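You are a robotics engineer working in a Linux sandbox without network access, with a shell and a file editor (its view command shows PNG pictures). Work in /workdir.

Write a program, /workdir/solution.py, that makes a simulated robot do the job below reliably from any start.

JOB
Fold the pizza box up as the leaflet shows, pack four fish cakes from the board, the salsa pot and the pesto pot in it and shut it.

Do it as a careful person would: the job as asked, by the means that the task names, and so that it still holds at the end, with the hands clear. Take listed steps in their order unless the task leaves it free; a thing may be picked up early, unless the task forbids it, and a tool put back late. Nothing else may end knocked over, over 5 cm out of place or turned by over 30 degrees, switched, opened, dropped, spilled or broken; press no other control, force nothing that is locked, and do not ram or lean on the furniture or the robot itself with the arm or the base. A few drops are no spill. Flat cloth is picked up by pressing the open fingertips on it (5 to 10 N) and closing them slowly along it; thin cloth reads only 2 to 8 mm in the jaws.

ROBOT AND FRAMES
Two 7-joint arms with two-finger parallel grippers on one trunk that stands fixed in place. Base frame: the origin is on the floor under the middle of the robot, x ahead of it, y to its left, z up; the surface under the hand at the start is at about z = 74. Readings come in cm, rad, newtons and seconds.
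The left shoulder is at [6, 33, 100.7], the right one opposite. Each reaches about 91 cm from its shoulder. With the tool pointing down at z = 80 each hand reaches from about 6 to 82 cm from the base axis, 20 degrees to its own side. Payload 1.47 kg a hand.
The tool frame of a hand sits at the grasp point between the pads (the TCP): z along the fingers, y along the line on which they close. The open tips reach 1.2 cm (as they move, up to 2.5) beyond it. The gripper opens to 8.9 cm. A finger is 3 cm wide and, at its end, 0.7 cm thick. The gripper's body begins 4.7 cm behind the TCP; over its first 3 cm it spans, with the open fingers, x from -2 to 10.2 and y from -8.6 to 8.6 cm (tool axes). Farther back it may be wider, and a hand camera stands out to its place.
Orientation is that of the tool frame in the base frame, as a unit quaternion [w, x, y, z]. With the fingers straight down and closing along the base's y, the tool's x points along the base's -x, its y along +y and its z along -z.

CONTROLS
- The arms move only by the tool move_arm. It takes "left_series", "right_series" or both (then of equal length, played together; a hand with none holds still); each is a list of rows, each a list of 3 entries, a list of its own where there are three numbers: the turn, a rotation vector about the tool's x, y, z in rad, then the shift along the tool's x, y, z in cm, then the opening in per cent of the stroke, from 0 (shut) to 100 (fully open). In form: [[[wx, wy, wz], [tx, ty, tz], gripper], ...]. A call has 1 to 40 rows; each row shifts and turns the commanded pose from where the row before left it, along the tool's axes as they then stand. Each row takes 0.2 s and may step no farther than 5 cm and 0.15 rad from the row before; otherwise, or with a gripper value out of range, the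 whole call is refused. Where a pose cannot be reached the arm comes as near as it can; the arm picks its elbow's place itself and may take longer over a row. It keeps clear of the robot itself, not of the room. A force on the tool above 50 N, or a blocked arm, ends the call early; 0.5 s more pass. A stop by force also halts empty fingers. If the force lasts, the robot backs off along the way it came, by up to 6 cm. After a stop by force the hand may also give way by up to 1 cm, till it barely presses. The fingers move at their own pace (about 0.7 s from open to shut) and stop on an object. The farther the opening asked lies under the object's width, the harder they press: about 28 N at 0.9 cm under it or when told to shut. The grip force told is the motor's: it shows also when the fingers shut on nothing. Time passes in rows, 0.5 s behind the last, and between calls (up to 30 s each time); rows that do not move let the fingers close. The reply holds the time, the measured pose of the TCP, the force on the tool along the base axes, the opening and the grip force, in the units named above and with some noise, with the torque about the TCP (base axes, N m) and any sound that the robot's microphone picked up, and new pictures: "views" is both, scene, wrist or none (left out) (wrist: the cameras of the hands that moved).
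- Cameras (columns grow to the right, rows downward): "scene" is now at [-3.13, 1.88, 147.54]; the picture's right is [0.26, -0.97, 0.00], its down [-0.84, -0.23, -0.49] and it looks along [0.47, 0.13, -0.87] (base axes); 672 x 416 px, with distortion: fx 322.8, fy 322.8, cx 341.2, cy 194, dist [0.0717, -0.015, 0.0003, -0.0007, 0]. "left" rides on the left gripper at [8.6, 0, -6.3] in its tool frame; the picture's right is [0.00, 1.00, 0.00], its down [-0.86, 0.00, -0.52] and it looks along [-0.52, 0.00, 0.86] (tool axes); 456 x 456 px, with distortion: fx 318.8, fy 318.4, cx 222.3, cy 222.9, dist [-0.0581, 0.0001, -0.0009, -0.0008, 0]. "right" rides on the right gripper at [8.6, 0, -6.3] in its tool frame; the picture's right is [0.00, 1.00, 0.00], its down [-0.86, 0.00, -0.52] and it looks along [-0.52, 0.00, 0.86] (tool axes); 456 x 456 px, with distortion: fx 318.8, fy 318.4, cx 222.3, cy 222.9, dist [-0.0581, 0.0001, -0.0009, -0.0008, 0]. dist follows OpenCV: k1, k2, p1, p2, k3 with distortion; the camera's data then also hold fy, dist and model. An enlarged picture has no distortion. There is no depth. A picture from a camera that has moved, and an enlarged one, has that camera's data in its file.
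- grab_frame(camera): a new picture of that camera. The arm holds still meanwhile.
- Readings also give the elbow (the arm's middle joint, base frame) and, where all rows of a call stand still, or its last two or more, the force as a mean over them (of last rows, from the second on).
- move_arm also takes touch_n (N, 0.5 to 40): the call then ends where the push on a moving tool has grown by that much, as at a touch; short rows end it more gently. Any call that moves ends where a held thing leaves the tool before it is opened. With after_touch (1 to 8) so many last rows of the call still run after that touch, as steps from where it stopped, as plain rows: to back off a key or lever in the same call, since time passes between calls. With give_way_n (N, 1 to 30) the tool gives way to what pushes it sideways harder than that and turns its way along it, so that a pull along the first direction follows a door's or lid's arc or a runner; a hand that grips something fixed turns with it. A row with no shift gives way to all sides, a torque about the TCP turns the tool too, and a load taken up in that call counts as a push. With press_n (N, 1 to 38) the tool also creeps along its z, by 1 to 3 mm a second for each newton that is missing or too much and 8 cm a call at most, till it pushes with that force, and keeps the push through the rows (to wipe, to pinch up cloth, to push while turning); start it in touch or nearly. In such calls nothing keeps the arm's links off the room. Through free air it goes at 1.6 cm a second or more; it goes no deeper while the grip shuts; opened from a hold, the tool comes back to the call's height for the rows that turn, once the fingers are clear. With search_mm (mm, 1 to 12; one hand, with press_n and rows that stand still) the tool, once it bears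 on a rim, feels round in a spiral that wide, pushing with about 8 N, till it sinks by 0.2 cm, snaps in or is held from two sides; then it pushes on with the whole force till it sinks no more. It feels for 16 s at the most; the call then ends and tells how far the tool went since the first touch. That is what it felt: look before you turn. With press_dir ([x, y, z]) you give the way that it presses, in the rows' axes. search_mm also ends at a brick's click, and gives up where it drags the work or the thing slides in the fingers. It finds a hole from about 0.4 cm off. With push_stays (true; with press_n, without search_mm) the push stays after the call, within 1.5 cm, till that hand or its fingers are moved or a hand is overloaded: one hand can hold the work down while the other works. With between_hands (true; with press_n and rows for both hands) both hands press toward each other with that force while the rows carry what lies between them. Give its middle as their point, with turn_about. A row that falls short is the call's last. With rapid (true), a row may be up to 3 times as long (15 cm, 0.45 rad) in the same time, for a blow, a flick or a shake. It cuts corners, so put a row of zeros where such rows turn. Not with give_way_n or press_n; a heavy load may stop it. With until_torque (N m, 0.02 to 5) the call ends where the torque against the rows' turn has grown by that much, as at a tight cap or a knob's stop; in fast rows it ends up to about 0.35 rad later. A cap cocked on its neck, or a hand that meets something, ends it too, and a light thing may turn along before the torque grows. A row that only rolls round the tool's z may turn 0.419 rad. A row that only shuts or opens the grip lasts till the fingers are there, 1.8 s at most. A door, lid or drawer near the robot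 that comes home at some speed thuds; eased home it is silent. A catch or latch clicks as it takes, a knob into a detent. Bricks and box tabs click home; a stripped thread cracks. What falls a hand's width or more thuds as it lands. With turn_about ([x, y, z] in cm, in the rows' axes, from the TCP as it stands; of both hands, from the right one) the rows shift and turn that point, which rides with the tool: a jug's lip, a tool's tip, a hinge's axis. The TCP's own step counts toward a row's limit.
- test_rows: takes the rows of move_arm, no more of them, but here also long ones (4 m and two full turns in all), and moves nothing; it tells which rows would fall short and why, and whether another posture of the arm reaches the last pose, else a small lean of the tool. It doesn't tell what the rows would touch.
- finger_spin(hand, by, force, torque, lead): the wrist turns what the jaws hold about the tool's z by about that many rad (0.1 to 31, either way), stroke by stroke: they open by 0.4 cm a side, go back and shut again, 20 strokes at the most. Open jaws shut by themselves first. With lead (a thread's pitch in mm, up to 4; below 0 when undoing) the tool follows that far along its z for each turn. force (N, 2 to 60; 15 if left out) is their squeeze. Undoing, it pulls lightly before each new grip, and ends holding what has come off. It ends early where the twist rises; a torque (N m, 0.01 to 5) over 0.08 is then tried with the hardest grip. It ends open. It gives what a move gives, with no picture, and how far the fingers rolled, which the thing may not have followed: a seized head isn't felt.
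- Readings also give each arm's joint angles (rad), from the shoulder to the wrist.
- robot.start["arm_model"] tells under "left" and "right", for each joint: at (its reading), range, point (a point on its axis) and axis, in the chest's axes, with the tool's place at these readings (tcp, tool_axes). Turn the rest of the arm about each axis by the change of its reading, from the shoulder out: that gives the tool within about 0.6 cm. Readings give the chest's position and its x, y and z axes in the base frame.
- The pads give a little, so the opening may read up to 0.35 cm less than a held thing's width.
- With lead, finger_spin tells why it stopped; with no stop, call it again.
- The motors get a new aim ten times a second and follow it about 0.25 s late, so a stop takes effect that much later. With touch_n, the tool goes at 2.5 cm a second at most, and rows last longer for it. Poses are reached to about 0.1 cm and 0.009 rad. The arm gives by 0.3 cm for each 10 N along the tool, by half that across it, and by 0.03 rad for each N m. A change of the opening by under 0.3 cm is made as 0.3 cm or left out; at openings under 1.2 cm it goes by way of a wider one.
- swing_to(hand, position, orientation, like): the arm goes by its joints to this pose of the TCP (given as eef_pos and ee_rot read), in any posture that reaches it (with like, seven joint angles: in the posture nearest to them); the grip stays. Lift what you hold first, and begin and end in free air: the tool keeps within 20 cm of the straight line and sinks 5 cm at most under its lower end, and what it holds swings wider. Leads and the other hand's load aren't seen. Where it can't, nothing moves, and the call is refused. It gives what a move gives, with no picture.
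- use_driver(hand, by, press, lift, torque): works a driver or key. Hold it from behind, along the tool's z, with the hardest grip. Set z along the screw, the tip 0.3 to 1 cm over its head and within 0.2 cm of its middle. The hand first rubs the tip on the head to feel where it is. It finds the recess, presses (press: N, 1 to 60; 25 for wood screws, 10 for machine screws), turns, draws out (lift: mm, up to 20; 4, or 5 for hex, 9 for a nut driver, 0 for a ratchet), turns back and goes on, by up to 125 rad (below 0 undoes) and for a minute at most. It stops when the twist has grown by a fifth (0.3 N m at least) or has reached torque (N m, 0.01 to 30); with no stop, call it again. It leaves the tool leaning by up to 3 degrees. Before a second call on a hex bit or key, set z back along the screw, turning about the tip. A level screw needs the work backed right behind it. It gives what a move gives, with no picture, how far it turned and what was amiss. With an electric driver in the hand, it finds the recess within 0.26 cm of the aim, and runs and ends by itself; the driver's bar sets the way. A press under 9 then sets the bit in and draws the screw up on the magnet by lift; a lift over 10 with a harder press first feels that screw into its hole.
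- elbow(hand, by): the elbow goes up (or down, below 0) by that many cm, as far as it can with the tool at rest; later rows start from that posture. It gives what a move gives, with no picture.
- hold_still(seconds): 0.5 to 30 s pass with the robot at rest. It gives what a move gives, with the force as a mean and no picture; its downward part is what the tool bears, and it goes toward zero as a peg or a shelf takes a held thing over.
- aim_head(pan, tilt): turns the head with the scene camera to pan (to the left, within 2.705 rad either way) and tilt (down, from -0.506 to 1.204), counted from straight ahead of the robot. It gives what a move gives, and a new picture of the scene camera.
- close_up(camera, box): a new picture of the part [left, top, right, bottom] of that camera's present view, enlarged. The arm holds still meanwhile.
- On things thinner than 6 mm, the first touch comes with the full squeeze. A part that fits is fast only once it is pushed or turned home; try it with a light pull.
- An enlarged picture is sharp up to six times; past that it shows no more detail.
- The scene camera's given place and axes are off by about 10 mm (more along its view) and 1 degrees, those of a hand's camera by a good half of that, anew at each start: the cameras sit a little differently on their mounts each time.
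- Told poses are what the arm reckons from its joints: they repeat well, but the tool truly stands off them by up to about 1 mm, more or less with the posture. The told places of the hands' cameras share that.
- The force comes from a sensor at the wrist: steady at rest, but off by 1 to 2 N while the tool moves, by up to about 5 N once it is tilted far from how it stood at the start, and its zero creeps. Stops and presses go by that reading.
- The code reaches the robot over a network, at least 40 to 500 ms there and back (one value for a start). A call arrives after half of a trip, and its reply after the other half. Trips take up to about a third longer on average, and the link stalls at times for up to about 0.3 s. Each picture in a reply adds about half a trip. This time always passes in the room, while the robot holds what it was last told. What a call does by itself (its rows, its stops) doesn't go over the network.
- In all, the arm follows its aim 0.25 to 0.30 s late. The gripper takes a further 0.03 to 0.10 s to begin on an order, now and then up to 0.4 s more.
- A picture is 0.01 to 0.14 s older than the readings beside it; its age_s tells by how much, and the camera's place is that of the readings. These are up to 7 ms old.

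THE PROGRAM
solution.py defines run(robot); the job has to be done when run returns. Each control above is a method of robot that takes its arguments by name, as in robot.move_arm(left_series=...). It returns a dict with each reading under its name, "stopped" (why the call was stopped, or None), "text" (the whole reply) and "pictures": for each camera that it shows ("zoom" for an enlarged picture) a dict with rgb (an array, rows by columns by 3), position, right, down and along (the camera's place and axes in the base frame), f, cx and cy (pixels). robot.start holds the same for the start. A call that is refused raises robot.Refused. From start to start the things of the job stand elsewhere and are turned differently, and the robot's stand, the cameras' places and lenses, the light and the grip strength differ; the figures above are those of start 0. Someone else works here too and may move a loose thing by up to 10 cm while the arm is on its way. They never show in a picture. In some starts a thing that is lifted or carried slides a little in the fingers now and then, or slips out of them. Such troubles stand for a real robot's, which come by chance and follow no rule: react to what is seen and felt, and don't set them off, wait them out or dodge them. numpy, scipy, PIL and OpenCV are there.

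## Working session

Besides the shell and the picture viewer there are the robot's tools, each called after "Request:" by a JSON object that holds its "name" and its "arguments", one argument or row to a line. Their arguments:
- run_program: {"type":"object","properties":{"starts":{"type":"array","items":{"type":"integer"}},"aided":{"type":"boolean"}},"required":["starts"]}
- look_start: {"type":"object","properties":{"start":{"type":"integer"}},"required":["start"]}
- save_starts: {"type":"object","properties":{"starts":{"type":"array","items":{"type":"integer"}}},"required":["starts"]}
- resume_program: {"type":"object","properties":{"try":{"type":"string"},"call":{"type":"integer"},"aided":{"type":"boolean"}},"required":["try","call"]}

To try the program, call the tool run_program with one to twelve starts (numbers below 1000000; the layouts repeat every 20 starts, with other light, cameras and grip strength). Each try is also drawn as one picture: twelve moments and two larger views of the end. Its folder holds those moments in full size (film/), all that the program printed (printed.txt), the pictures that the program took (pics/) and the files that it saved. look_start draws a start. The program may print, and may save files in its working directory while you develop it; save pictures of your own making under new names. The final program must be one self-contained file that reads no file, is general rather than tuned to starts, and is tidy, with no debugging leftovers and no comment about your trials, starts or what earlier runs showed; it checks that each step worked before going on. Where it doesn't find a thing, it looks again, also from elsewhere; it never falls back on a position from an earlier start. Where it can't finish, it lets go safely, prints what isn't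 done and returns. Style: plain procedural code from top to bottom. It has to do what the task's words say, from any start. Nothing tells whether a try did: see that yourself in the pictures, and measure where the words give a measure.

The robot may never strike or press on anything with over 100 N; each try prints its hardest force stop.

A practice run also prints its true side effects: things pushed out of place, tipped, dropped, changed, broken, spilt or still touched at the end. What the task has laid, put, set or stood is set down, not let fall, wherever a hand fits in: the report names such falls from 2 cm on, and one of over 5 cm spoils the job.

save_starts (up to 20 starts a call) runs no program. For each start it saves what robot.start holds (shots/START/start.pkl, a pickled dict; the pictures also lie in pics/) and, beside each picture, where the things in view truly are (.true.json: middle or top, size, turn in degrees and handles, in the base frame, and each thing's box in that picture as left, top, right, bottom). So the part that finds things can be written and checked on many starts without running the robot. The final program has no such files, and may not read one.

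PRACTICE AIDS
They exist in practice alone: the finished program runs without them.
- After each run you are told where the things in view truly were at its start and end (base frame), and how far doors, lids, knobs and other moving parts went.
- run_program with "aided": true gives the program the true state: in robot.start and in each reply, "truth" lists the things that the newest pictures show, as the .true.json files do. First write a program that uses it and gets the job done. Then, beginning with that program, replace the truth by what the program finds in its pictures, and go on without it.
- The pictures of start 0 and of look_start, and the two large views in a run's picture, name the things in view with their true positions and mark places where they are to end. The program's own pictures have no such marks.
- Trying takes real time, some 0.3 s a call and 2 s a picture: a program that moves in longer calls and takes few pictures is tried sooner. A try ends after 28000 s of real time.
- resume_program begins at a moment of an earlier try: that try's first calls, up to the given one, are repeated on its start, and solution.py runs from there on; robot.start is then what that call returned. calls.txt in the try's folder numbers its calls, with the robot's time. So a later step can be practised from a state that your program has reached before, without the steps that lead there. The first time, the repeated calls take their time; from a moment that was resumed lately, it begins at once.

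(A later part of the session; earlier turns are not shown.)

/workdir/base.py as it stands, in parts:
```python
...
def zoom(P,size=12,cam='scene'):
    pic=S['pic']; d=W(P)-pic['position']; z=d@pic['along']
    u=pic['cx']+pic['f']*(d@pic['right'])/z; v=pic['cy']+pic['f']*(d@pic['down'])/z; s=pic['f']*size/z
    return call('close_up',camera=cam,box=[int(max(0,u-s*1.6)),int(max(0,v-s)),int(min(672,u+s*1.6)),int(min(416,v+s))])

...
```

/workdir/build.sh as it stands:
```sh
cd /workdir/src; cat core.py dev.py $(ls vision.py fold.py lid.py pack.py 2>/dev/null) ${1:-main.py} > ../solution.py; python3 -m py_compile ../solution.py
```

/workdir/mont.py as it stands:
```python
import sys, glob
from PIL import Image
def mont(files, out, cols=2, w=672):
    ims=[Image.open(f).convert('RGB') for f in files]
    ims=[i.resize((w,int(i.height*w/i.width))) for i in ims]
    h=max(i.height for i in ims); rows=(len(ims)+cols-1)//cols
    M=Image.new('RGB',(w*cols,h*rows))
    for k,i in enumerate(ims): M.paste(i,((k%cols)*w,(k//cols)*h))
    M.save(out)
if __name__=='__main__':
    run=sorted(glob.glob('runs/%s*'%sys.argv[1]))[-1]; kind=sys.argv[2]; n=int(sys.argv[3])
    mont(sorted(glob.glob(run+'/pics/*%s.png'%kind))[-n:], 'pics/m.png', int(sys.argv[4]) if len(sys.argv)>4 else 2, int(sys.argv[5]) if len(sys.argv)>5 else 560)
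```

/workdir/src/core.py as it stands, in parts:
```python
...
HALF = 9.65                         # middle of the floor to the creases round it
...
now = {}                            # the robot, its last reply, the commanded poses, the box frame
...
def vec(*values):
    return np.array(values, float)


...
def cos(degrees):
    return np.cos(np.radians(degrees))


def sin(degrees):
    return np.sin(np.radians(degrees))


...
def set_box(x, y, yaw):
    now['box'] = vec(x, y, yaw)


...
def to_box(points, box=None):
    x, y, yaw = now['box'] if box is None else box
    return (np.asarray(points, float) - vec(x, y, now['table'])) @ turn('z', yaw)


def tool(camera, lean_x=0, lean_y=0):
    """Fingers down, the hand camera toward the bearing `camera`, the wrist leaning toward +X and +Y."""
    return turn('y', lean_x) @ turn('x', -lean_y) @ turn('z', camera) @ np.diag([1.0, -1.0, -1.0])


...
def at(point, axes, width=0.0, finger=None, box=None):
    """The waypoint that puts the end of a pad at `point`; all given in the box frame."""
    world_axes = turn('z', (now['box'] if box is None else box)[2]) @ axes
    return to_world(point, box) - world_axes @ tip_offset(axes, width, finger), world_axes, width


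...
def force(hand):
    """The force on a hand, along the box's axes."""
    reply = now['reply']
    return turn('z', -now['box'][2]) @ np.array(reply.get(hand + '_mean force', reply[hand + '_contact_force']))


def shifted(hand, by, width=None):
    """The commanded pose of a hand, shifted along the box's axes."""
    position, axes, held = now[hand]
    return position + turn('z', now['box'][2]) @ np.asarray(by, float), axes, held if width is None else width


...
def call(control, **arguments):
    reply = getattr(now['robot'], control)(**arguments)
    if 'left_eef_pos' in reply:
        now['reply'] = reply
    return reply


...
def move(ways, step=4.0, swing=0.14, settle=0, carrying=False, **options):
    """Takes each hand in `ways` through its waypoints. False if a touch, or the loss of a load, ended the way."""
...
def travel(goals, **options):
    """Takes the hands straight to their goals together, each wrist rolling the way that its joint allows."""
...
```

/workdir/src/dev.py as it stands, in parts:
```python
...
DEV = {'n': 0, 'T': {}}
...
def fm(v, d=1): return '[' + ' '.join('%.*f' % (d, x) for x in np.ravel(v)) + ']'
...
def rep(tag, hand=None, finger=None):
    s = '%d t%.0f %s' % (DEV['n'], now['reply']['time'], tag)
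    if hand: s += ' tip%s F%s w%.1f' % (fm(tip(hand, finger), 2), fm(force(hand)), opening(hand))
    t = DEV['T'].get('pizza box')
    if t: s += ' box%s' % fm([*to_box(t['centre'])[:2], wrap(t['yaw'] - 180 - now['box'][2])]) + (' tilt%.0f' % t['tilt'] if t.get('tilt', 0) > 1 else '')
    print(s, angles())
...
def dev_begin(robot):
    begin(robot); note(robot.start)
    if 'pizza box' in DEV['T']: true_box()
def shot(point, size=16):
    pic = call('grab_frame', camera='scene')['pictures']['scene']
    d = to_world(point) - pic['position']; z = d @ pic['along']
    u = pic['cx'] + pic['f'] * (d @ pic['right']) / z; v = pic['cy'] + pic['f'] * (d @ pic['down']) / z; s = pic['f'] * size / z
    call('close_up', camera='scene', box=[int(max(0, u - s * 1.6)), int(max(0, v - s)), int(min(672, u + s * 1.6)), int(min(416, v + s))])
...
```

```bash
cd /workdir
cat > src/x5.py <<'EOF'
def run(robot):
    dev_begin(robot); DEV['back']=1
    set_box(36.9,-6.0,0)
    axes=tool(90)
    items=[(34.0,35.1),(41.9,37.8),(44.7,29.6),(36.8,26.9),(39.7,18.4),(47.6,21.1)]
    slots=[(-3.7,-5.6),(3.7,-5.6),(-3.7,5.2),(3.7,5.2),(-3.7,-0.2),(3.7,-0.2)]
    for i,(it,sl) in enumerate(zip(items,slots)):
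        def P(z,w): return at((*it,z),axes,w,box=(0,0,0))
        def Q(z,w): return at((*sl,z),axes,w)
        travel({'left':P(10,6.4)})
        if i in (0,4): call('grab_frame',camera='left')
        move({'left':[P(1.6,6.4)]},settle=1)
        w=4.45
        if i>=4:
            for w in (5.0,4.9,4.8,4.7,4.6,4.5):
                move({'left':[P(1.6,5.6)]},settle=2)
                move({'left':[P(1.6,w)]},settle=3); r=now['reply']
                print(w,r['left_grip_width'],r['left_finger_force'])
                if r['left_finger_force']>2.5: break
        else:
            move({'left':[P(1.6,5.3),P(1.6,w)]},settle=2)
        move({'left':[P(10,w)]},settle=3); r=now['reply']; print('up',r['left_grip_width'],r['left_finger_force'],fm(force('left'),2))
        travel({'left':Q(10,w)})
        if i in (1,5): call('grab_frame',camera='left')
        move({'left':[Q(2,w),Q(1.1,w),Q(0.68,w)]},settle=2); print('down',fm(force('left'),2))
        move({'left':[Q(0.68,5.6)]},settle=2); move({'left':[Q(10,5.6)]})
    travel({'left':at((0,18,10),tool(0,0,40))})
    shot((0,0,2),14); rep('packed')
    print([fm(to_box(t['centre']),2) for t in DEV['truth'] if 'cake' in t['name'] or 'pot' in t['name']])
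EOF
sh build.sh x5.py; tail -1 runs/049_start0/calls.txt
```

```text
242 464.5 s move_arm
```

Request:
{"name": "resume_program", "arguments": {
  "try": "runs/049_start0",
  "call": 242,
  "aided": true
}}

```text
start 0: the program ran to its end; ended at 576 s after 66 calls; force stops 0; side effects: none; picture: runs/050_start0/film.png
truly, at the start (base frame, cm): pizza box middle [36.3, -8.8, 74.1], turned -178.0 degrees; fish cake middle [44.7, 29.6, 76.2], turned 169.0 degrees; pizza box inside top [36.3, -9.0, 74.3], turned -178.0 degrees; fish cake middle [34.0, 35.1, 76.2], turned 19.0 degrees; fish cake middle [36.8, 26.9, 76.2], turned 119.0 degrees; fish cake middle [41.9, 37.8, 76.2], turned 69.0 degrees; salsa pot middle [39.7, 18.4, 76.5], turned -161.0 degrees; pesto pot middle [47.6, 21.1, 76.5], turned -141.0 degrees; pizza box left front ear middle [47.8, 3.9, 74.1], turned to -0.0 degrees (shut 90.0, open 0.0); pizza box left side middle [48.3, -8.4, 74.1], turned to 0.0 degrees (shut 90.0, open 0.0); pizza box front wall middle [35.8, 3.2, 74.1], turned to -0.0 degrees (shut 90.0, open 0.0); pizza box wall top middle [35.7, 6.0, 74.1], turned to -0.0 degrees (shut 90.0, open 0.0); pizza box inner wall middle [35.6, 8.7, 74.1], turned to 0.0 degrees (shut 90.0, open 0.0); pizza box left back ear middle [48.8, -20.4, 74.1], turned to 0.0 degrees (shut 90.0, open 0.0); pizza box back wall middle [36.8, -20.9, 74.1], turned to -0.0 degrees (shut 90.0, open 0.0); board middle [40.8, 28.1, 74.6], turned -161.0 degrees
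truly, at the end (base frame, cm): pizza box middle [36.9, -6.0, 74.1], turned 180.0 degrees; fish cake middle [33.2, -11.7, 75.3], turned 19.0 degrees; pizza box inside top [36.9, -6.2, 74.3], turned 180.0 degrees; fish cake middle [40.6, -11.7, 75.3], turned 69.0 degrees; fish cake middle [33.2, -0.8, 75.3], turned 170.0 degrees; fish cake middle [40.5, -0.7, 75.3], turned 118.0 degrees; salsa pot middle [28.3, 13.9, 75.3], turned 33.0 degrees; pesto pot middle [40.7, -6.2, 75.6], turned -137.0 degrees; pizza box wall top middle [36.9, 3.3, 79.0], turned to 82.4 degrees (shut 90.0, open 0.0); pizza box front wall middle [36.9, 3.7, 76.6], turned to 89.5 degrees (shut 90.0, open 0.0); pizza box lid flap middle [36.6, -33.9, 90.2], turned to 56.6 degrees (shut 90.0, open 0.0); pizza box inner wall middle [36.9, 2.9, 76.7], turned to 96.7 degrees (shut 90.0, open 0.0); pizza box left front ear middle [43.7, 3.3, 76.6], turned to 89.6 degrees (shut 90.0, open 0.0); pizza box left lid wing middle [45.9, -25.9, 84.4], turned to 89.9 degrees (shut 90.0, open 0.0); board middle [40.8, 28.1, 74.6], turned -161.0 degrees; pizza box lid middle [36.7, -26.7, 82.7], turned to -0.4 degrees (shut 90.0, open 0.0)
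truly, parts that move: pizza box left front ear turns from 90 (shut) to 0 (open) degrees: -0 at the start, -0 to 89.6 on the way, 89.6 at the end; pizza box left side turns from 90 (shut) to 0 (open) degrees: 0 at the start, 0 to 88.8 on the way, 88.8 at the end; pizza box front wall turns from 90 (shut) to 0 (open) degrees: -0 at the start, -0 to 89.5 on the way, 89.5 at the end; pizza box wall top turns from 90 (shut) to 0 (open) degrees: -0 at the start, -0 to 82.4 on the way, 82.4 at the end; pizza box inner wall turns from 90 (shut) to 0 (open) degrees: 0 at the start, 0 to 96.7 on the way, 96.7 at the end; pizza box left back ear turns from 90 (shut) to 0 (open) degrees: 0 at the start, 0 to 87 on the way, 87 at the end; pizza box back wall turns from 90 (shut) to 0 (open) degrees: -0 at the start, -0 to 38.5 on the way, 37.9 at the end; pizza box lid turns from 90 (shut) to 0 (open) degrees: 0 at the start, -0.4 to 0.3 on the way, -0.4 at the end
up 4.57 2.5 [-0.11 0.20 -0.11]
down [-0.25 0.52 -0.03]
up 4.61 3.1 [-0.36 0.47 -0.12]
down [-0.27 0.36 -0.17]
up 4.57 1.3 [-0.59 0.33 -0.10]
down [0.07 0.36 0.04]
up 4.57 2.7 [-0.37 0.28 0.03]
down [-0.08 0.29 0.00]
5.0 5.04 0.0
4.9 5.0 0.7
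4.8 5.0 16.7
up 5.0 16.6 [-0.17 0.21 0.36]
  ! 45 stopped in row 3 (left hand): the held thing left the tool; the commanded pose is now the measured one
down [0.02 0.05 0.30]
5.0 5.0 0.3
4.9 5.0 1.8
4.8 5.0 16.6
up 5.0 16.3 [-0.26 0.34 0.05]
down [-0.13 0.39 0.01]
66 t576 packed box[0.0 0.0 0.0] lf=57 llw=90
['[-3.70 -5.70 1.30]', '[3.70 -5.70 1.30]', '[-3.70 5.20 1.30]', '[3.60 5.30 1.30]', '[-8.60 19.90 1.30]', '[3.80 -0.20 1.60]']
```

```bash
cd /workdir; grep -A26 '^# 45 ' runs/050_start0/log.txt | grep -v -E 'right_|chest|head' | cut -c1-220; ls runs/050_start0/pics | tail -14 | tr '\n' ' '; python3 - <<'EOF'
import glob
from mont import mont
L=sorted(glob.glob('/workdir/runs/050_start0/pics/*_left.png'))[-4:]; Z=sorted(glob.glob('/workdir/runs/050_start0/pics/*zoom.png'))[-1:]
mont(L+Z,'/workdir/pics/m.png',3,456)
EOF
```

```text
# 45 move_arm {} {'left_series': 6}
time: 542.5
left_eef_pos: [36.97, 8.47, 86.43]
left_ee_rot: [-0.002, 0.708, 0.707, -0.001]
left_contact_force: [0.3, 0.8, 0.0]
left_ft_torque: [-0.09, 0.02, 0.01]
left_grip_width: 4.79
left_finger_force: 0.0
left_joint angles: [-0.204, -0.136, 0.871, 2.457, 0.15, 0.782, 2.122]
left_elbow: [6.2, 28.91, 130.22]
left joints allow a turn about the tool's z of: [5.236, -1.571]
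stopped in row 3 (left hand): the held thing left the tool; the commanded pose is now the measured one
lf=57 llw=90
# 46 move_arm {} {'left_series': 4}
time: 543.9
left_eef_pos: [33.28, -6.24, 86.22]
299_left.json 299_left.png 313_left.json 313_left.png 335_left.json 335_left.png 360_left.json 360_left.png 366_scene.json 366_scene.png 367_zoom.json 367_zoom.png 
```

View /workdir/pics/m.png

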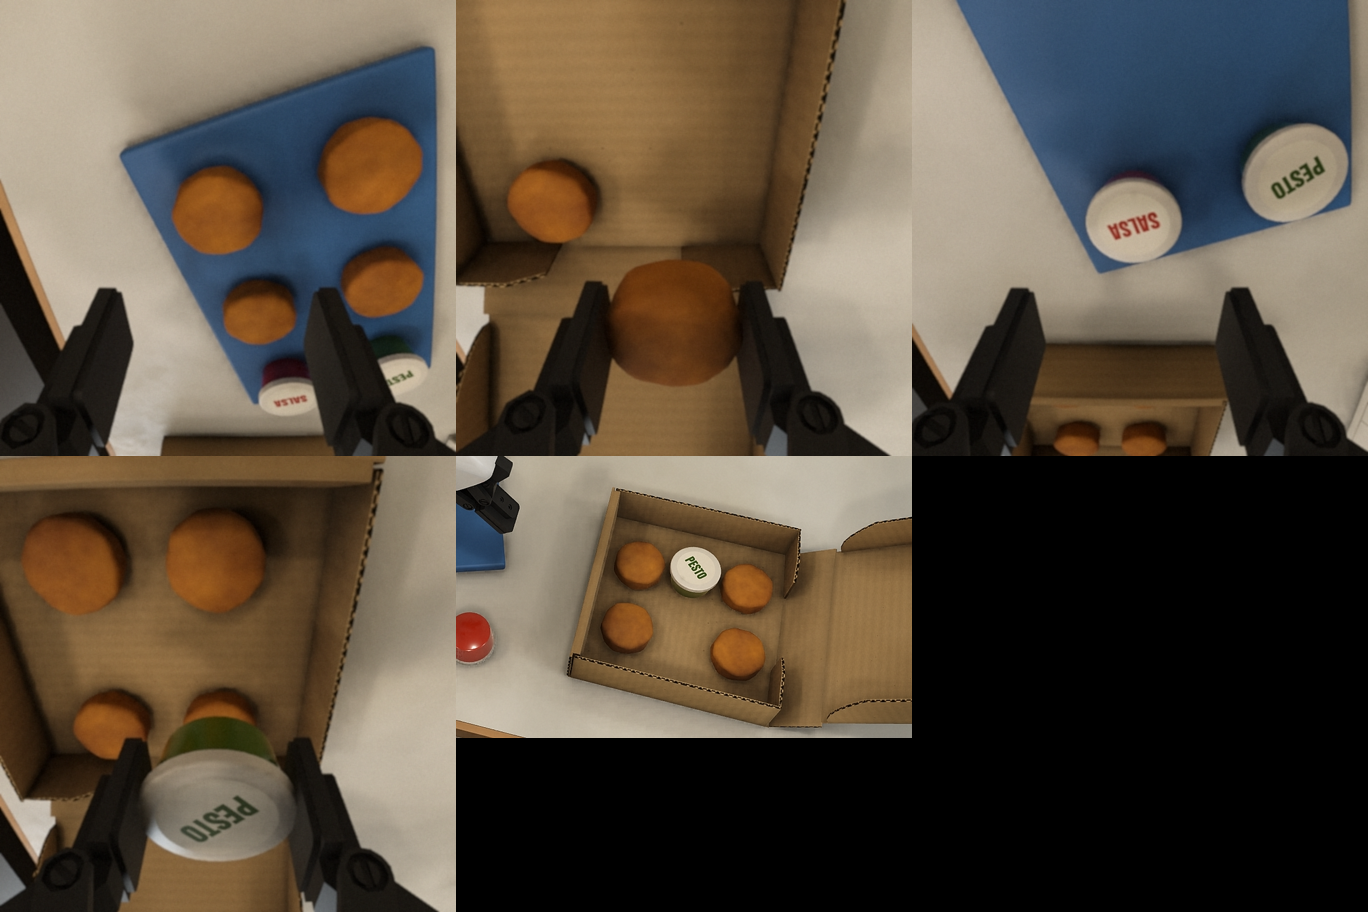

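```bash
cd /workdir
cat >> src/lid.py <<'EOF'


def on_back(lean, width, y=-9.8, z=4.0):
    """The right hand with one finger on the back wall and the other over the lid."""
    return at((0, y, z), tool(0, 0, -lean), width, (0, -1, 0))


def lean_for(lid):
    """The lean at which the upper finger of `on_back` holds the lid at this angle."""
    leans = np.arange(5, 65)
    angles = np.degrees(np.arctan2(8 * cos(leans) - 0.15, 8 * sin(leans) - 0.95)) + 1.2
    return np.interp(lid, angles[::-1], leans[::-1])


def on_flap(lid, flap, lean, off=0.0):
    """The left hand's shut fingers on the middle of the flap, for these angles of the lid and the flap."""
    slope = 90 - lid - flap
    point = (vec(0, -HALF, 4.95) + 18.35 * vec(0, sin(lid), cos(lid)) + 1.8 * vec(0, cos(slope), sin(slope))
             + (0.35 + off) * vec(0, -sin(slope), cos(slope)))
    return at(point, tool(0, 0, lean))


def shut_lid():
    def stop(y, z, lean=50):
        return at((0, y, z), tool(0, 0, lean))

    travel({'left': stop(14, 10), 'right': on_back(50, 0, -42, 14)})
    move({'left': [stop(13, 4), stop(10.5, 4)], 'right': [on_back(50, 0, -37, 2.6)]}, step=3)
    move({'right': [on_back(50, 0, -22, 2.6)]})
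    move({'right': [on_back(*p) for p in ((50, 0, -13.5, 2.6), (56, 0, -11.5, 3.4), (62, 0, -10.3, 4.0))]}, step=1.2, settle=2)
    rep('upright', 'right', (0, -1, 0)); print('     left', fm(force('left')))
    for p in ((62, 4, -10), (62, 8, -9.9), (52, 8), (43, 8), (lean_for(62), 8)):
        move({'right': [on_back(*p)]}, step=1, swing=0.05, settle=2)
        rep('die %d' % p[0], 'right', (0, -1, 0)); print('     left', fm(force('left')))
    shot((0, 2, 6), 13)
    move({'left': [stop(14, 5), stop(14, 14), on_flap(62, 57, 50, 2.5)]})
    rep('left free', 'right', (0, -1, 0))
    for flap in (57, 72, 88, 105):
        move({'left': [on_flap(62, flap, 55)]}, step=0.6, settle=2)
        rep('flap %d' % flap, 'left'); print('     right', fm(force('right')))
    shot((0, 2, 6), 13)
    for lid in (68, 74, 80):
        move({'left': [on_flap(lid, 103, 58)], 'right': [on_back(lean_for(lid), 8)]}, step=0.6, settle=2)
        rep('lid %d' % lid, 'left'); print('     right', fm(force('right')))
    shot((0, 2, 6), 13)
    move({'left': [shifted('left', (0, 2, 0.5))]}, step=0.6, settle=2)
    rep('let go', 'left'); print('     right', fm(force('right')))
    move({'left': [stop(11, 10, 35), stop(7, 10, 30)]})
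    for z in (7, 6, 5.4, 5.0):
        move({'left': [stop(7, z, 30)]}, step=0.6, settle=2)
        rep('press', 'left'); print('     right', fm(force('right')))
    move({'right': [shifted('right', (0, -0.5, 1.5)), shifted('right', (0, -4, 8))]}, step=1)
    rep('right off', 'left')
    move({'left': [stop(7, 7, 30), stop(14, 14, 30)]}, step=1)
    rep('free')
EOF
cat > src/x5.py <<'EOF'
def run(robot):
    dev_begin(robot); DEV['back']=1
    set_box(36.9,-6.0,0)
    shut_lid()
    move({'right':[shifted('right',(0,-10,3))]})
    shot((0,0,4),13); rep('seen')
    for i in range(3):
        call('hold_still',seconds=10); rep('later')
EOF
sh build.sh x5.py; tail -1 runs/050_start0/calls.txt
```

```text
308 576.1 s close_up
```

Request:
{"name": "resume_program", "arguments": {
  "try": "runs/050_start0",
  "call": 308,
  "aided": true
}}

```text
start 0: the program ran to its end; ended at 659 s after 37 calls; force stops 0; side effects: none; picture: runs/051_start0/film.png
truly, at the start (base frame, cm): pizza box middle [36.3, -8.8, 74.1], turned -178.0 degrees; fish cake middle [44.7, 29.6, 76.2], turned 169.0 degrees; pizza box inside top [36.3, -9.0, 74.3], turned -178.0 degrees; fish cake middle [34.0, 35.1, 76.2], turned 19.0 degrees; fish cake middle [36.8, 26.9, 76.2], turned 119.0 degrees; fish cake middle [41.9, 37.8, 76.2], turned 69.0 degrees; salsa pot middle [39.7, 18.4, 76.5], turned -161.0 degrees; pesto pot middle [47.6, 21.1, 76.5], turned -141.0 degrees; pizza box left front ear middle [47.8, 3.9, 74.1], turned to -0.0 degrees (shut 90.0, open 0.0); pizza box left side middle [48.3, -8.4, 74.1], turned to 0.0 degrees (shut 90.0, open 0.0); pizza box front wall middle [35.8, 3.2, 74.1], turned to -0.0 degrees (shut 90.0, open 0.0); pizza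 box wall top middle [35.7, 6.0, 74.1], turned to -0.0 degrees (shut 90.0, open 0.0); pizza box inner wall middle [35.6, 8.7, 74.1], turned to 0.0 degrees (shut 90.0, open 0.0); pizza box left back ear middle [48.8, -20.4, 74.1], turned to 0.0 degrees (shut 90.0, open 0.0); pizza box back wall middle [36.8, -20.9, 74.1], turned to -0.0 degrees (shut 90.0, open 0.0); board middle [40.8, 28.1, 74.6], turned -161.0 degrees
truly, at the end (base frame, cm): pizza box middle [36.9, -5.7, 74.1], turned 179.0 degrees; fish cake middle [33.1, -11.4, 75.3], turned 19.0 degrees; pizza box inside top [36.9, -5.9, 74.3], turned 179.0 degrees; fish cake middle [40.5, -11.5, 75.3], turned 68.0 degrees; fish cake middle [33.2, -0.5, 75.3], turned 169.0 degrees; fish cake middle [40.6, -0.6, 75.3], turned 116.0 degrees; salsa pot middle [29.6, -20.9, 75.7], turned -161.0 degrees; pesto pot middle [47.6, 21.1, 76.5], turned -141.0 degrees; pizza box wall top middle [37.1, 3.7, 79.0], turned to 82.4 degrees (shut 90.0, open 0.0); pizza box front wall middle [37.1, 4.0, 76.6], turned to 89.5 degrees (shut 90.0, open 0.0); pizza box inner wall middle [37.1, 3.3, 76.7], turned to 96.7 degrees (shut 90.0, open 0.0); pizza box lid middle [36.3, -29.3, 74.2], turned to -0.2 degrees (shut 90.0, open 0.0); pizza box left lid wing middle [45.5, -29.8, 76.0], turned to 89.9 degrees (shut 90.0, open 0.0); pizza box right lid wing middle [27.1, -29.4, 76.0], turned to 89.5 degrees (shut 90.0, open 0.0); pizza box back wall middle [36.6, -17.8, 74.2], turned to 0.2 degrees (shut 90.0, open 0.0); pizza box left back ear middle [43.7, -15.3, 76.6], turned to 86.9 degrees (shut 90.0, open 0.0)
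truly, parts that move: pizza box left front ear turns from 90 (shut) to 0 (open) degrees: -0 at the start, -0 to -0 on the way, -0 at the end; pizza box left side turns from 90 (shut) to 0 (open) degrees: 0 at the start, 0 to 88.9 on the way, 88.9 at the end; pizza box front wall turns from 90 (shut) to 0 (open) degrees: -0 at the start, -0 to 89.5 on the way, 89.5 at the end; pizza box wall top turns from 90 (shut) to 0 (open) degrees: -0 at the start, -0 to 82.4 on the way, 82.4 at the end; pizza box inner wall turns from 90 (shut) to 0 (open) degrees: 0 at the start, 0 to 96.7 on the way, 96.7 at the end; pizza box left back ear turns from 90 (shut) to 0 (open) degrees: 0 at the start, 0 to 87 on the way, 86.9 at the end; pizza box back wall turns from 90 (shut) to 0 (open) degrees: -0 at the start, -0 to 37.9 on the way, 0.2 at the end; pizza box lid flap turns from 90 (shut) to 0 (open) degrees: 56.6 at the start, 56.5 to 136.8 on the way, 73.9 at the end
 F[-0.4 -0.5 0.4] w0.0 box[0.0 0.3 -1.0] lbe=87 llw=90 rbe=90
     left [-0.1 0.7 0.1]
5 t588 die 62 tip[-0.01 -9.98 4.10] F[-0.5 -0.5 0.3] w4.0 box[0.0 0.3 -1.0] lbe=87 rbe=90
     left [0.1 0.7 -0.1]
6 t590 die 62 tip[-0.02 -9.96 4.09] F[-0.7 -0.5 0.6] w8.0 box[0.0 0.3 -1.0] lbe=87 rbe=90
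     left [-0.0 0.7 0.0]
7 t591 die 52 tip[-0.04 -9.87 4.01] F[-0.4 -0.8 0.4] w8.0 box[0.0 0.3 -1.0] lbe=87 rbe=90
     left [-0.1 0.3 -0.2]
8 t593 die 43 tip[0.01 -9.82 4.08] F[-0.3 -0.7 0.3] w8.0 box[0.0 0.3 -1.0] lbe=87 rbe=90
     left [-0.1 0.4 -0.1]
9 t595 die 34 tip[0.04 -9.85 4.01] F[-0.5 -0.5 0.5] w8.0 box[0.0 0.3 -1.0] lbe=87 rbe=90
     left [-0.1 0.2 0.0]
12 t597 left free tip[0.04 -9.85 4.01] F[-0.9 -0.6 0.6] w8.0 box[0.0 0.3 -1.0] lbe=87 rbe=90
13 t599 flap 57 tip[-0.01 8.31 12.98] F[0.1 0.3 0.1] w0.0 box[0.0 0.3 -1.0] lbe=87 rbe=90
     right [-0.5 -0.5 0.4]
14 t601 flap 72 tip[-0.07 8.08 12.58] F[0.1 0.1 0.1] w0.0 box[0.0 0.3 -1.0] lbe=87 rbe=90
     right [-0.5 -0.5 0.4]
15 t602 flap 88 tip[-0.03 7.74 12.19] F[0.0 0.1 0.1] w0.0 box[0.0 0.3 -1.0] lbe=87 rbe=90
     right [-0.5 -0.5 0.4]
16 t603 flap 105 tip[-0.06 7.28 11.96] F[0.3 0.2 0.1] w0.0 box[0.0 0.3 -1.0] lbe=87 rbe=90
     right [-0.5 -0.6 0.4]
19 t606 lid 68 tip[-0.04 8.01 10.09] F[-0.1 0.2 0.1] w0.0 box[0.0 0.3 -1.0] lbe=87 rbe=90
     right [-0.8 -0.4 0.3]
20 t608 lid 74 tip[-0.07 8.46 8.22] F[0.1 0.5 0.1] w0.0 box[0.0 0.3 -1.0] lbe=87 rbe=90
     right [-0.8 -0.6 0.4]
21 t609 lid 80 tip[-0.01 8.75 6.30] F[0.2 0.1 0.2] w0.0 box[0.0 0.3 -1.0] lbe=87 rbe=90
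     right [-0.6 -0.7 0.3]
24 t612 let go tip[0.01 10.70 6.78] F[-0.0 0.2 0.0] w0.0 box[0.0 0.3 -1.0] lbe=87 rbe=90
     right [-0.6 -0.7 0.2]
26 t616 press tip[-0.07 7.03 6.96] F[-0.1 0.2 -0.0] w0.0 box[0.0 0.3 -1.0] lbe=87 rbe=90
     right [-0.6 -0.5 -0.0]
27 t617 press tip[-0.06 7.07 5.99] F[-0.0 0.5 0.2] w0.0 box[0.0 0.3 -1.0] lbe=87 rbe=90
     right [-0.5 -0.5 -0.0]
28 t618 press tip[-0.03 7.08 5.37] F[-0.1 0.1 0.0] w0.0 box[0.0 0.3 -1.0] lbe=87 rbe=90
     right [-0.5 -0.5 -0.0]
29 t620 press tip[-0.03 7.07 5.01] F[-0.0 0.3 0.1] w0.0 box[0.0 0.3 -1.0] lbe=87 rbe=90
     right [-0.5 -0.5 -0.0]
30 t622 right off tip[-0.02 7.08 5.01] F[-0.1 0.4 0.2] w0.0 box[0.0 0.3 -1.0] lbe=87 rbe=90
31 t625 free box[0.0 0.3 -1.0] lbe=87 rbe=90
34 t627 seen box[0.0 0.3 -1.0] lbe=87 llw=90 rlw=90
35 t638 later box[0.0 0.3 -1.0] lbe=87 llw=90 rlw=90
36 t648 later box[0.0 0.3 -1.0] lbe=87 llw=90 rlw=90
37 t659 later box[0.0 0.3 -1.0] lbe=87 llw=90 rlw=90
```

```bash
cd /workdir && ls && cat build.sh && cat src/core.py
```

```text
__pycache__
base.py
build.sh
e1.py
kin.py
lib.py
mont.py
pics
runs
shots
solution.py
src
start0
cd /workdir/src; cat core.py dev.py $(ls vision.py fold.py lid.py pack.py 2>/dev/null) ${1:-main.py} > ../solution.py; python3 -m py_compile ../solution.py
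import re

import cv2
import numpy as np
from scipy.optimize import least_squares
from scipy.spatial.transform import Rotation

HANDS = ('left', 'right')
STROKE = 8.89                       # the jaws' full opening
SHOULDER = {'left': (6.0, 33.0), 'right': (6.0, -33.0)}
GIVE = np.array([0.05, 0.05, 0.035])   # cm by which an arm yields to each newton
OWN = {'left': 1, 'right': -1}      # the side (in y) on which each arm stands

# The box frame has its origin on the table under the middle of the box's floor,
# Y toward the front wall (the robot's left) and X toward the far side wall.
HALF = 9.65                         # middle of the floor to the creases round it
WALL = 4.85                         # height of a wall
CARD = 0.3

now = {}                            # the robot, its last reply, the commanded poses, the box frame


class Trouble(Exception):
    """A step did not work, and trying again has not helped."""


# ---------------------------------------------------------------- frames and poses

def vec(*values):
    return np.array(values, float)


def turn(axis, degrees):
    return Rotation.from_euler(axis, degrees, degrees=True).as_matrix()


def cos(degrees):
    return np.cos(np.radians(degrees))


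def sin(degrees):
    return np.sin(np.radians(degrees))


def wrap(degrees, period=360):
    return (degrees + period / 2) % period - period / 2


def set_box(x, y, yaw):
    now['box'] = vec(x, y, yaw)


def to_world(points, box=None):
    x, y, yaw = now['box'] if box is None else box
    return np.asarray(points, float) @ turn('z', yaw).T + vec(x, y, now['table'])


def to_box(points, box=None):
    x, y, yaw = now['box'] if box is None else box
    return (np.asarray(points, float) - vec(x, y, now['table'])) @ turn('z', yaw)


def tool(camera, lean_x=0, lean_y=0):
    """Fingers down, the hand camera toward the bearing `camera`, the wrist leaning toward +X and +Y."""
    return turn('y', lean_x) @ turn('x', -lean_y) @ turn('z', camera) @ np.diag([1.0, -1.0, -1.0])


def tip_depth(width):
    """How far the fingertips stand beyond the TCP at this opening."""
    return 1.2 + 5.5 * (np.sqrt(1 - (width / 11 - 0.16) ** 2) - 0.7615)


def tip_offset(axes, width, finger):
    """Tool coordinates of the lowest point of the pad that lies toward `finger` (None: between the pads)."""
    side = 0 if finger is None else np.sign(axes[:, 1] @ np.asarray(finger, float))
    return vec(0, side * width / 2, tip_depth(width))


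def at(point, axes, width=0.0, finger=None, box=None):
    """The waypoint that puts the end of a pad at `point`; all given in the box frame."""
    world_axes = turn('z', (now['box'] if box is None else box)[2]) @ axes
    return to_world(point, box) - world_axes @ tip_offset(axes, width, finger), world_axes, width


def measured(hand):
    w, x, y, z = now['reply'][hand + '_ee_rot']
    return np.array(now['reply'][hand + '_eef_pos'], float), Rotation.from_quat([x, y, z, w]).as_matrix()


def opening(hand):
    return now['reply'][hand + '_grip_width']


def tip(hand, finger=None):
    """Where the end of a pad is, in the box frame."""
    position, axes = measured(hand)
    in_box = turn('z', -now['box'][2]) @ axes
    return to_box(position + axes @ tip_offset(in_box, min(opening(hand), STROKE), finger))


def force(hand):
    """The force on a hand, along the box's axes."""
    reply = now['reply']
    return turn('z', -now['box'][2]) @ np.array(reply.get(hand + '_mean force', reply[hand + '_contact_force']))


def shifted(hand, by, width=None):
    """The commanded pose of a hand, shifted along the box's axes."""
    position, axes, held = now[hand]
    return position + turn('z', now['box'][2]) @ np.asarray(by, float), axes, held if width is None else width


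# ---------------------------------------------------------------- moving the arms

def call(control, **arguments):
    reply = getattr(now['robot'], control)(**arguments)
    if 'left_eef_pos' in reply:
        now['reply'] = reply
    return reply


def take_measured(hand):
    now[hand] = (*measured(hand), now[hand][2])


def stations(start, waypoints, step, swing):
    """The poses, one for each row, that lead from `start` through the waypoints."""
    poses = []
    for (position, axes, width), (new_position, new_axes, new_width) in zip([start] + waypoints, waypoints):
        rotation = Rotation.from_matrix(axes.T @ new_axes).as_rotvec()
        shift = new_position - position
        count = int(np.ceil(max(1, np.linalg.norm(shift) / step, np.linalg.norm(rotation) / swing) - 1e-6))
        poses += [(position + shift * t, axes @ Rotation.from_rotvec(rotation * t).as_matrix(),
                   width + (new_width - width) * t) for t in np.arange(1, count + 1) / count]
    return poses


def rows_of(start, poses):
    return [[Rotation.from_matrix(axes.T @ new_axes).as_rotvec().tolist(),
             (axes.T @ (new_position - position)).tolist(), float(np.clip(width / STROKE * 100, 0, 100))]
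            for (position, axes, _), (new_position, new_axes, width) in zip([start] + poses, poses)]


def move(ways, step=4.0, swing=0.14, settle=0, carrying=False, **options):
    """Takes each hand in `ways` through its waypoints. False if a touch, or the loss of a load, ended the way."""
    while ways:
        poses = {hand: stations(now[hand], way, step, swing) for hand, way in ways.items()}
        count = max(len(series) for series in poses.values()) + settle
        poses = {hand: series + series[-1:] * (count - len(series)) for hand, series in poses.items()}
        done, settle = min(count, 40), 0
        reply = call('move_arm', **{hand + '_series': rows_of(now[hand], series[:done])
                                    for hand, series in poses.items()}, **options)
        for hand, series in poses.items():
            now[hand] = series[done - 1]
        if reply['stopped'] or 'short by' in reply['text']:
            for hand in ways:
                take_measured(hand)
            why = reply['stopped'] or 'a pose is out of reach'
            slipped = 'left the tool' in why
            if (slipped and carrying) or (not slipped and reply['stopped'] and 'touch_n' in options):
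                return False
            if not slipped:
                raise Trouble(why)
            done = min(int(re.search(r'row (\d+)', why).group(1)) if 'row' in why else done, count - 1)
        ways = {hand: series[done:] for hand, series in poses.items() if done < count}
    return True


def bear(wanted, within=2.5, tries=5):
    """Shifts hands that touch something until the force on each is as wanted (None: any, along that axis)."""
    gain, before = dict.fromkeys(wanted, 1.0), {}
    for attempt in range(tries + 1):
        excess = {hand: np.nan_to_num(force(hand) - np.array(newtons, float)) for hand, newtons in wanted.items()}
        if all(np.linalg.norm(newtons) < within for newtons in excess.values()):
            return True
        for hand, last in before.items():
            if np.linalg.norm(last) > within:
                gain[hand] = np.clip(gain[hand] / max(1 - excess[hand] @ last / (last @ last), 0.3), 0.7, 1.8)
        if attempt < tries:
            move({hand: [shifted(hand, newtons * GIVE * gain[hand])] for hand, newtons in excess.items()},
                 step=0.5, settle=2)
        before = excess
    return False


def travel(goals, **options):
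    """Takes the hands straight to their goals together, each wrist rolling the way that its joint allows."""
    def bearing(vector):
        return np.degrees(np.arctan2(vector[1], vector[0]))

    def lean_and_roll(axes):
        axis = np.cross((0, 0, -1), axes[:, 2])
        lean = axis / max(np.linalg.norm(axis), 1e-9) * np.arccos(np.clip(-axes[2, 2], -1, 1))
        return lean, bearing(Rotation.from_rotvec(-lean).apply(axes[:, 0]))

    plans, count = {}, 1
    for hand, (position, axes, width) in goals.items():
        (lean, roll), (new_lean, new_roll) = lean_and_roll(now[hand][1]), lean_and_roll(axes)
        swept = wrap(bearing(position[:2] - SHOULDER[hand]) - bearing(now[hand][0][:2] - SHOULDER[hand]))
        joint = OWN[hand] * np.degrees(now['reply'][hand + '_joint angles'][6])
        by = wrap(joint + new_roll - roll - swept) - joint + swept
        plans[hand] = lean, new_lean, roll, by
        turned = np.radians(abs(by)) + np.linalg.norm(new_lean - lean)
        count = max(count, int(turned / 0.145) + 1, int(np.linalg.norm(position - now[hand][0]) / 4.5) + 1)
    ways = {hand: [(now[hand][0] + (goals[hand][0] - now[hand][0]) * t,
                    Rotation.from_rotvec(lean + (new_lean - lean) * t).as_matrix() @ tool(roll + by * t),
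                    goals[hand][2]) for t in np.arange(1, count + 1) / count]
            for hand, (lean, new_lean, roll, by) in plans.items()}
    return move(ways, step=4.9, swing=0.149, **options)


def hop(goals, height):
    """Takes the hands up until their fingertips are `height` over the table, across, and down to their goals."""
    def raised(waypoint):
        position, axes, width = waypoint
        return np.append(position[:2], max(position[2], now['table'] + height + 2)), axes, width

    if any(raised(now[hand])[0][2] > now[hand][0][2] + 0.5 for hand in goals):
        move({hand: [raised(now[hand])] for hand in goals}, step=4.9)
    travel({hand: raised(goal) for hand, goal in goals.items()})
    if any(raised(goal)[0][2] > goal[0][2] for goal in goals.values()):
        move({hand: [goal] for hand, goal in goals.items()}, step=4.9)


def begin(robot):
    now.update(robot=robot, reply=robot.start, table=74.0, box=vec(0, 0, 0))
    for hand in HANDS:
        now[hand] = (*measured(hand), min(opening(hand), STROKE))
```

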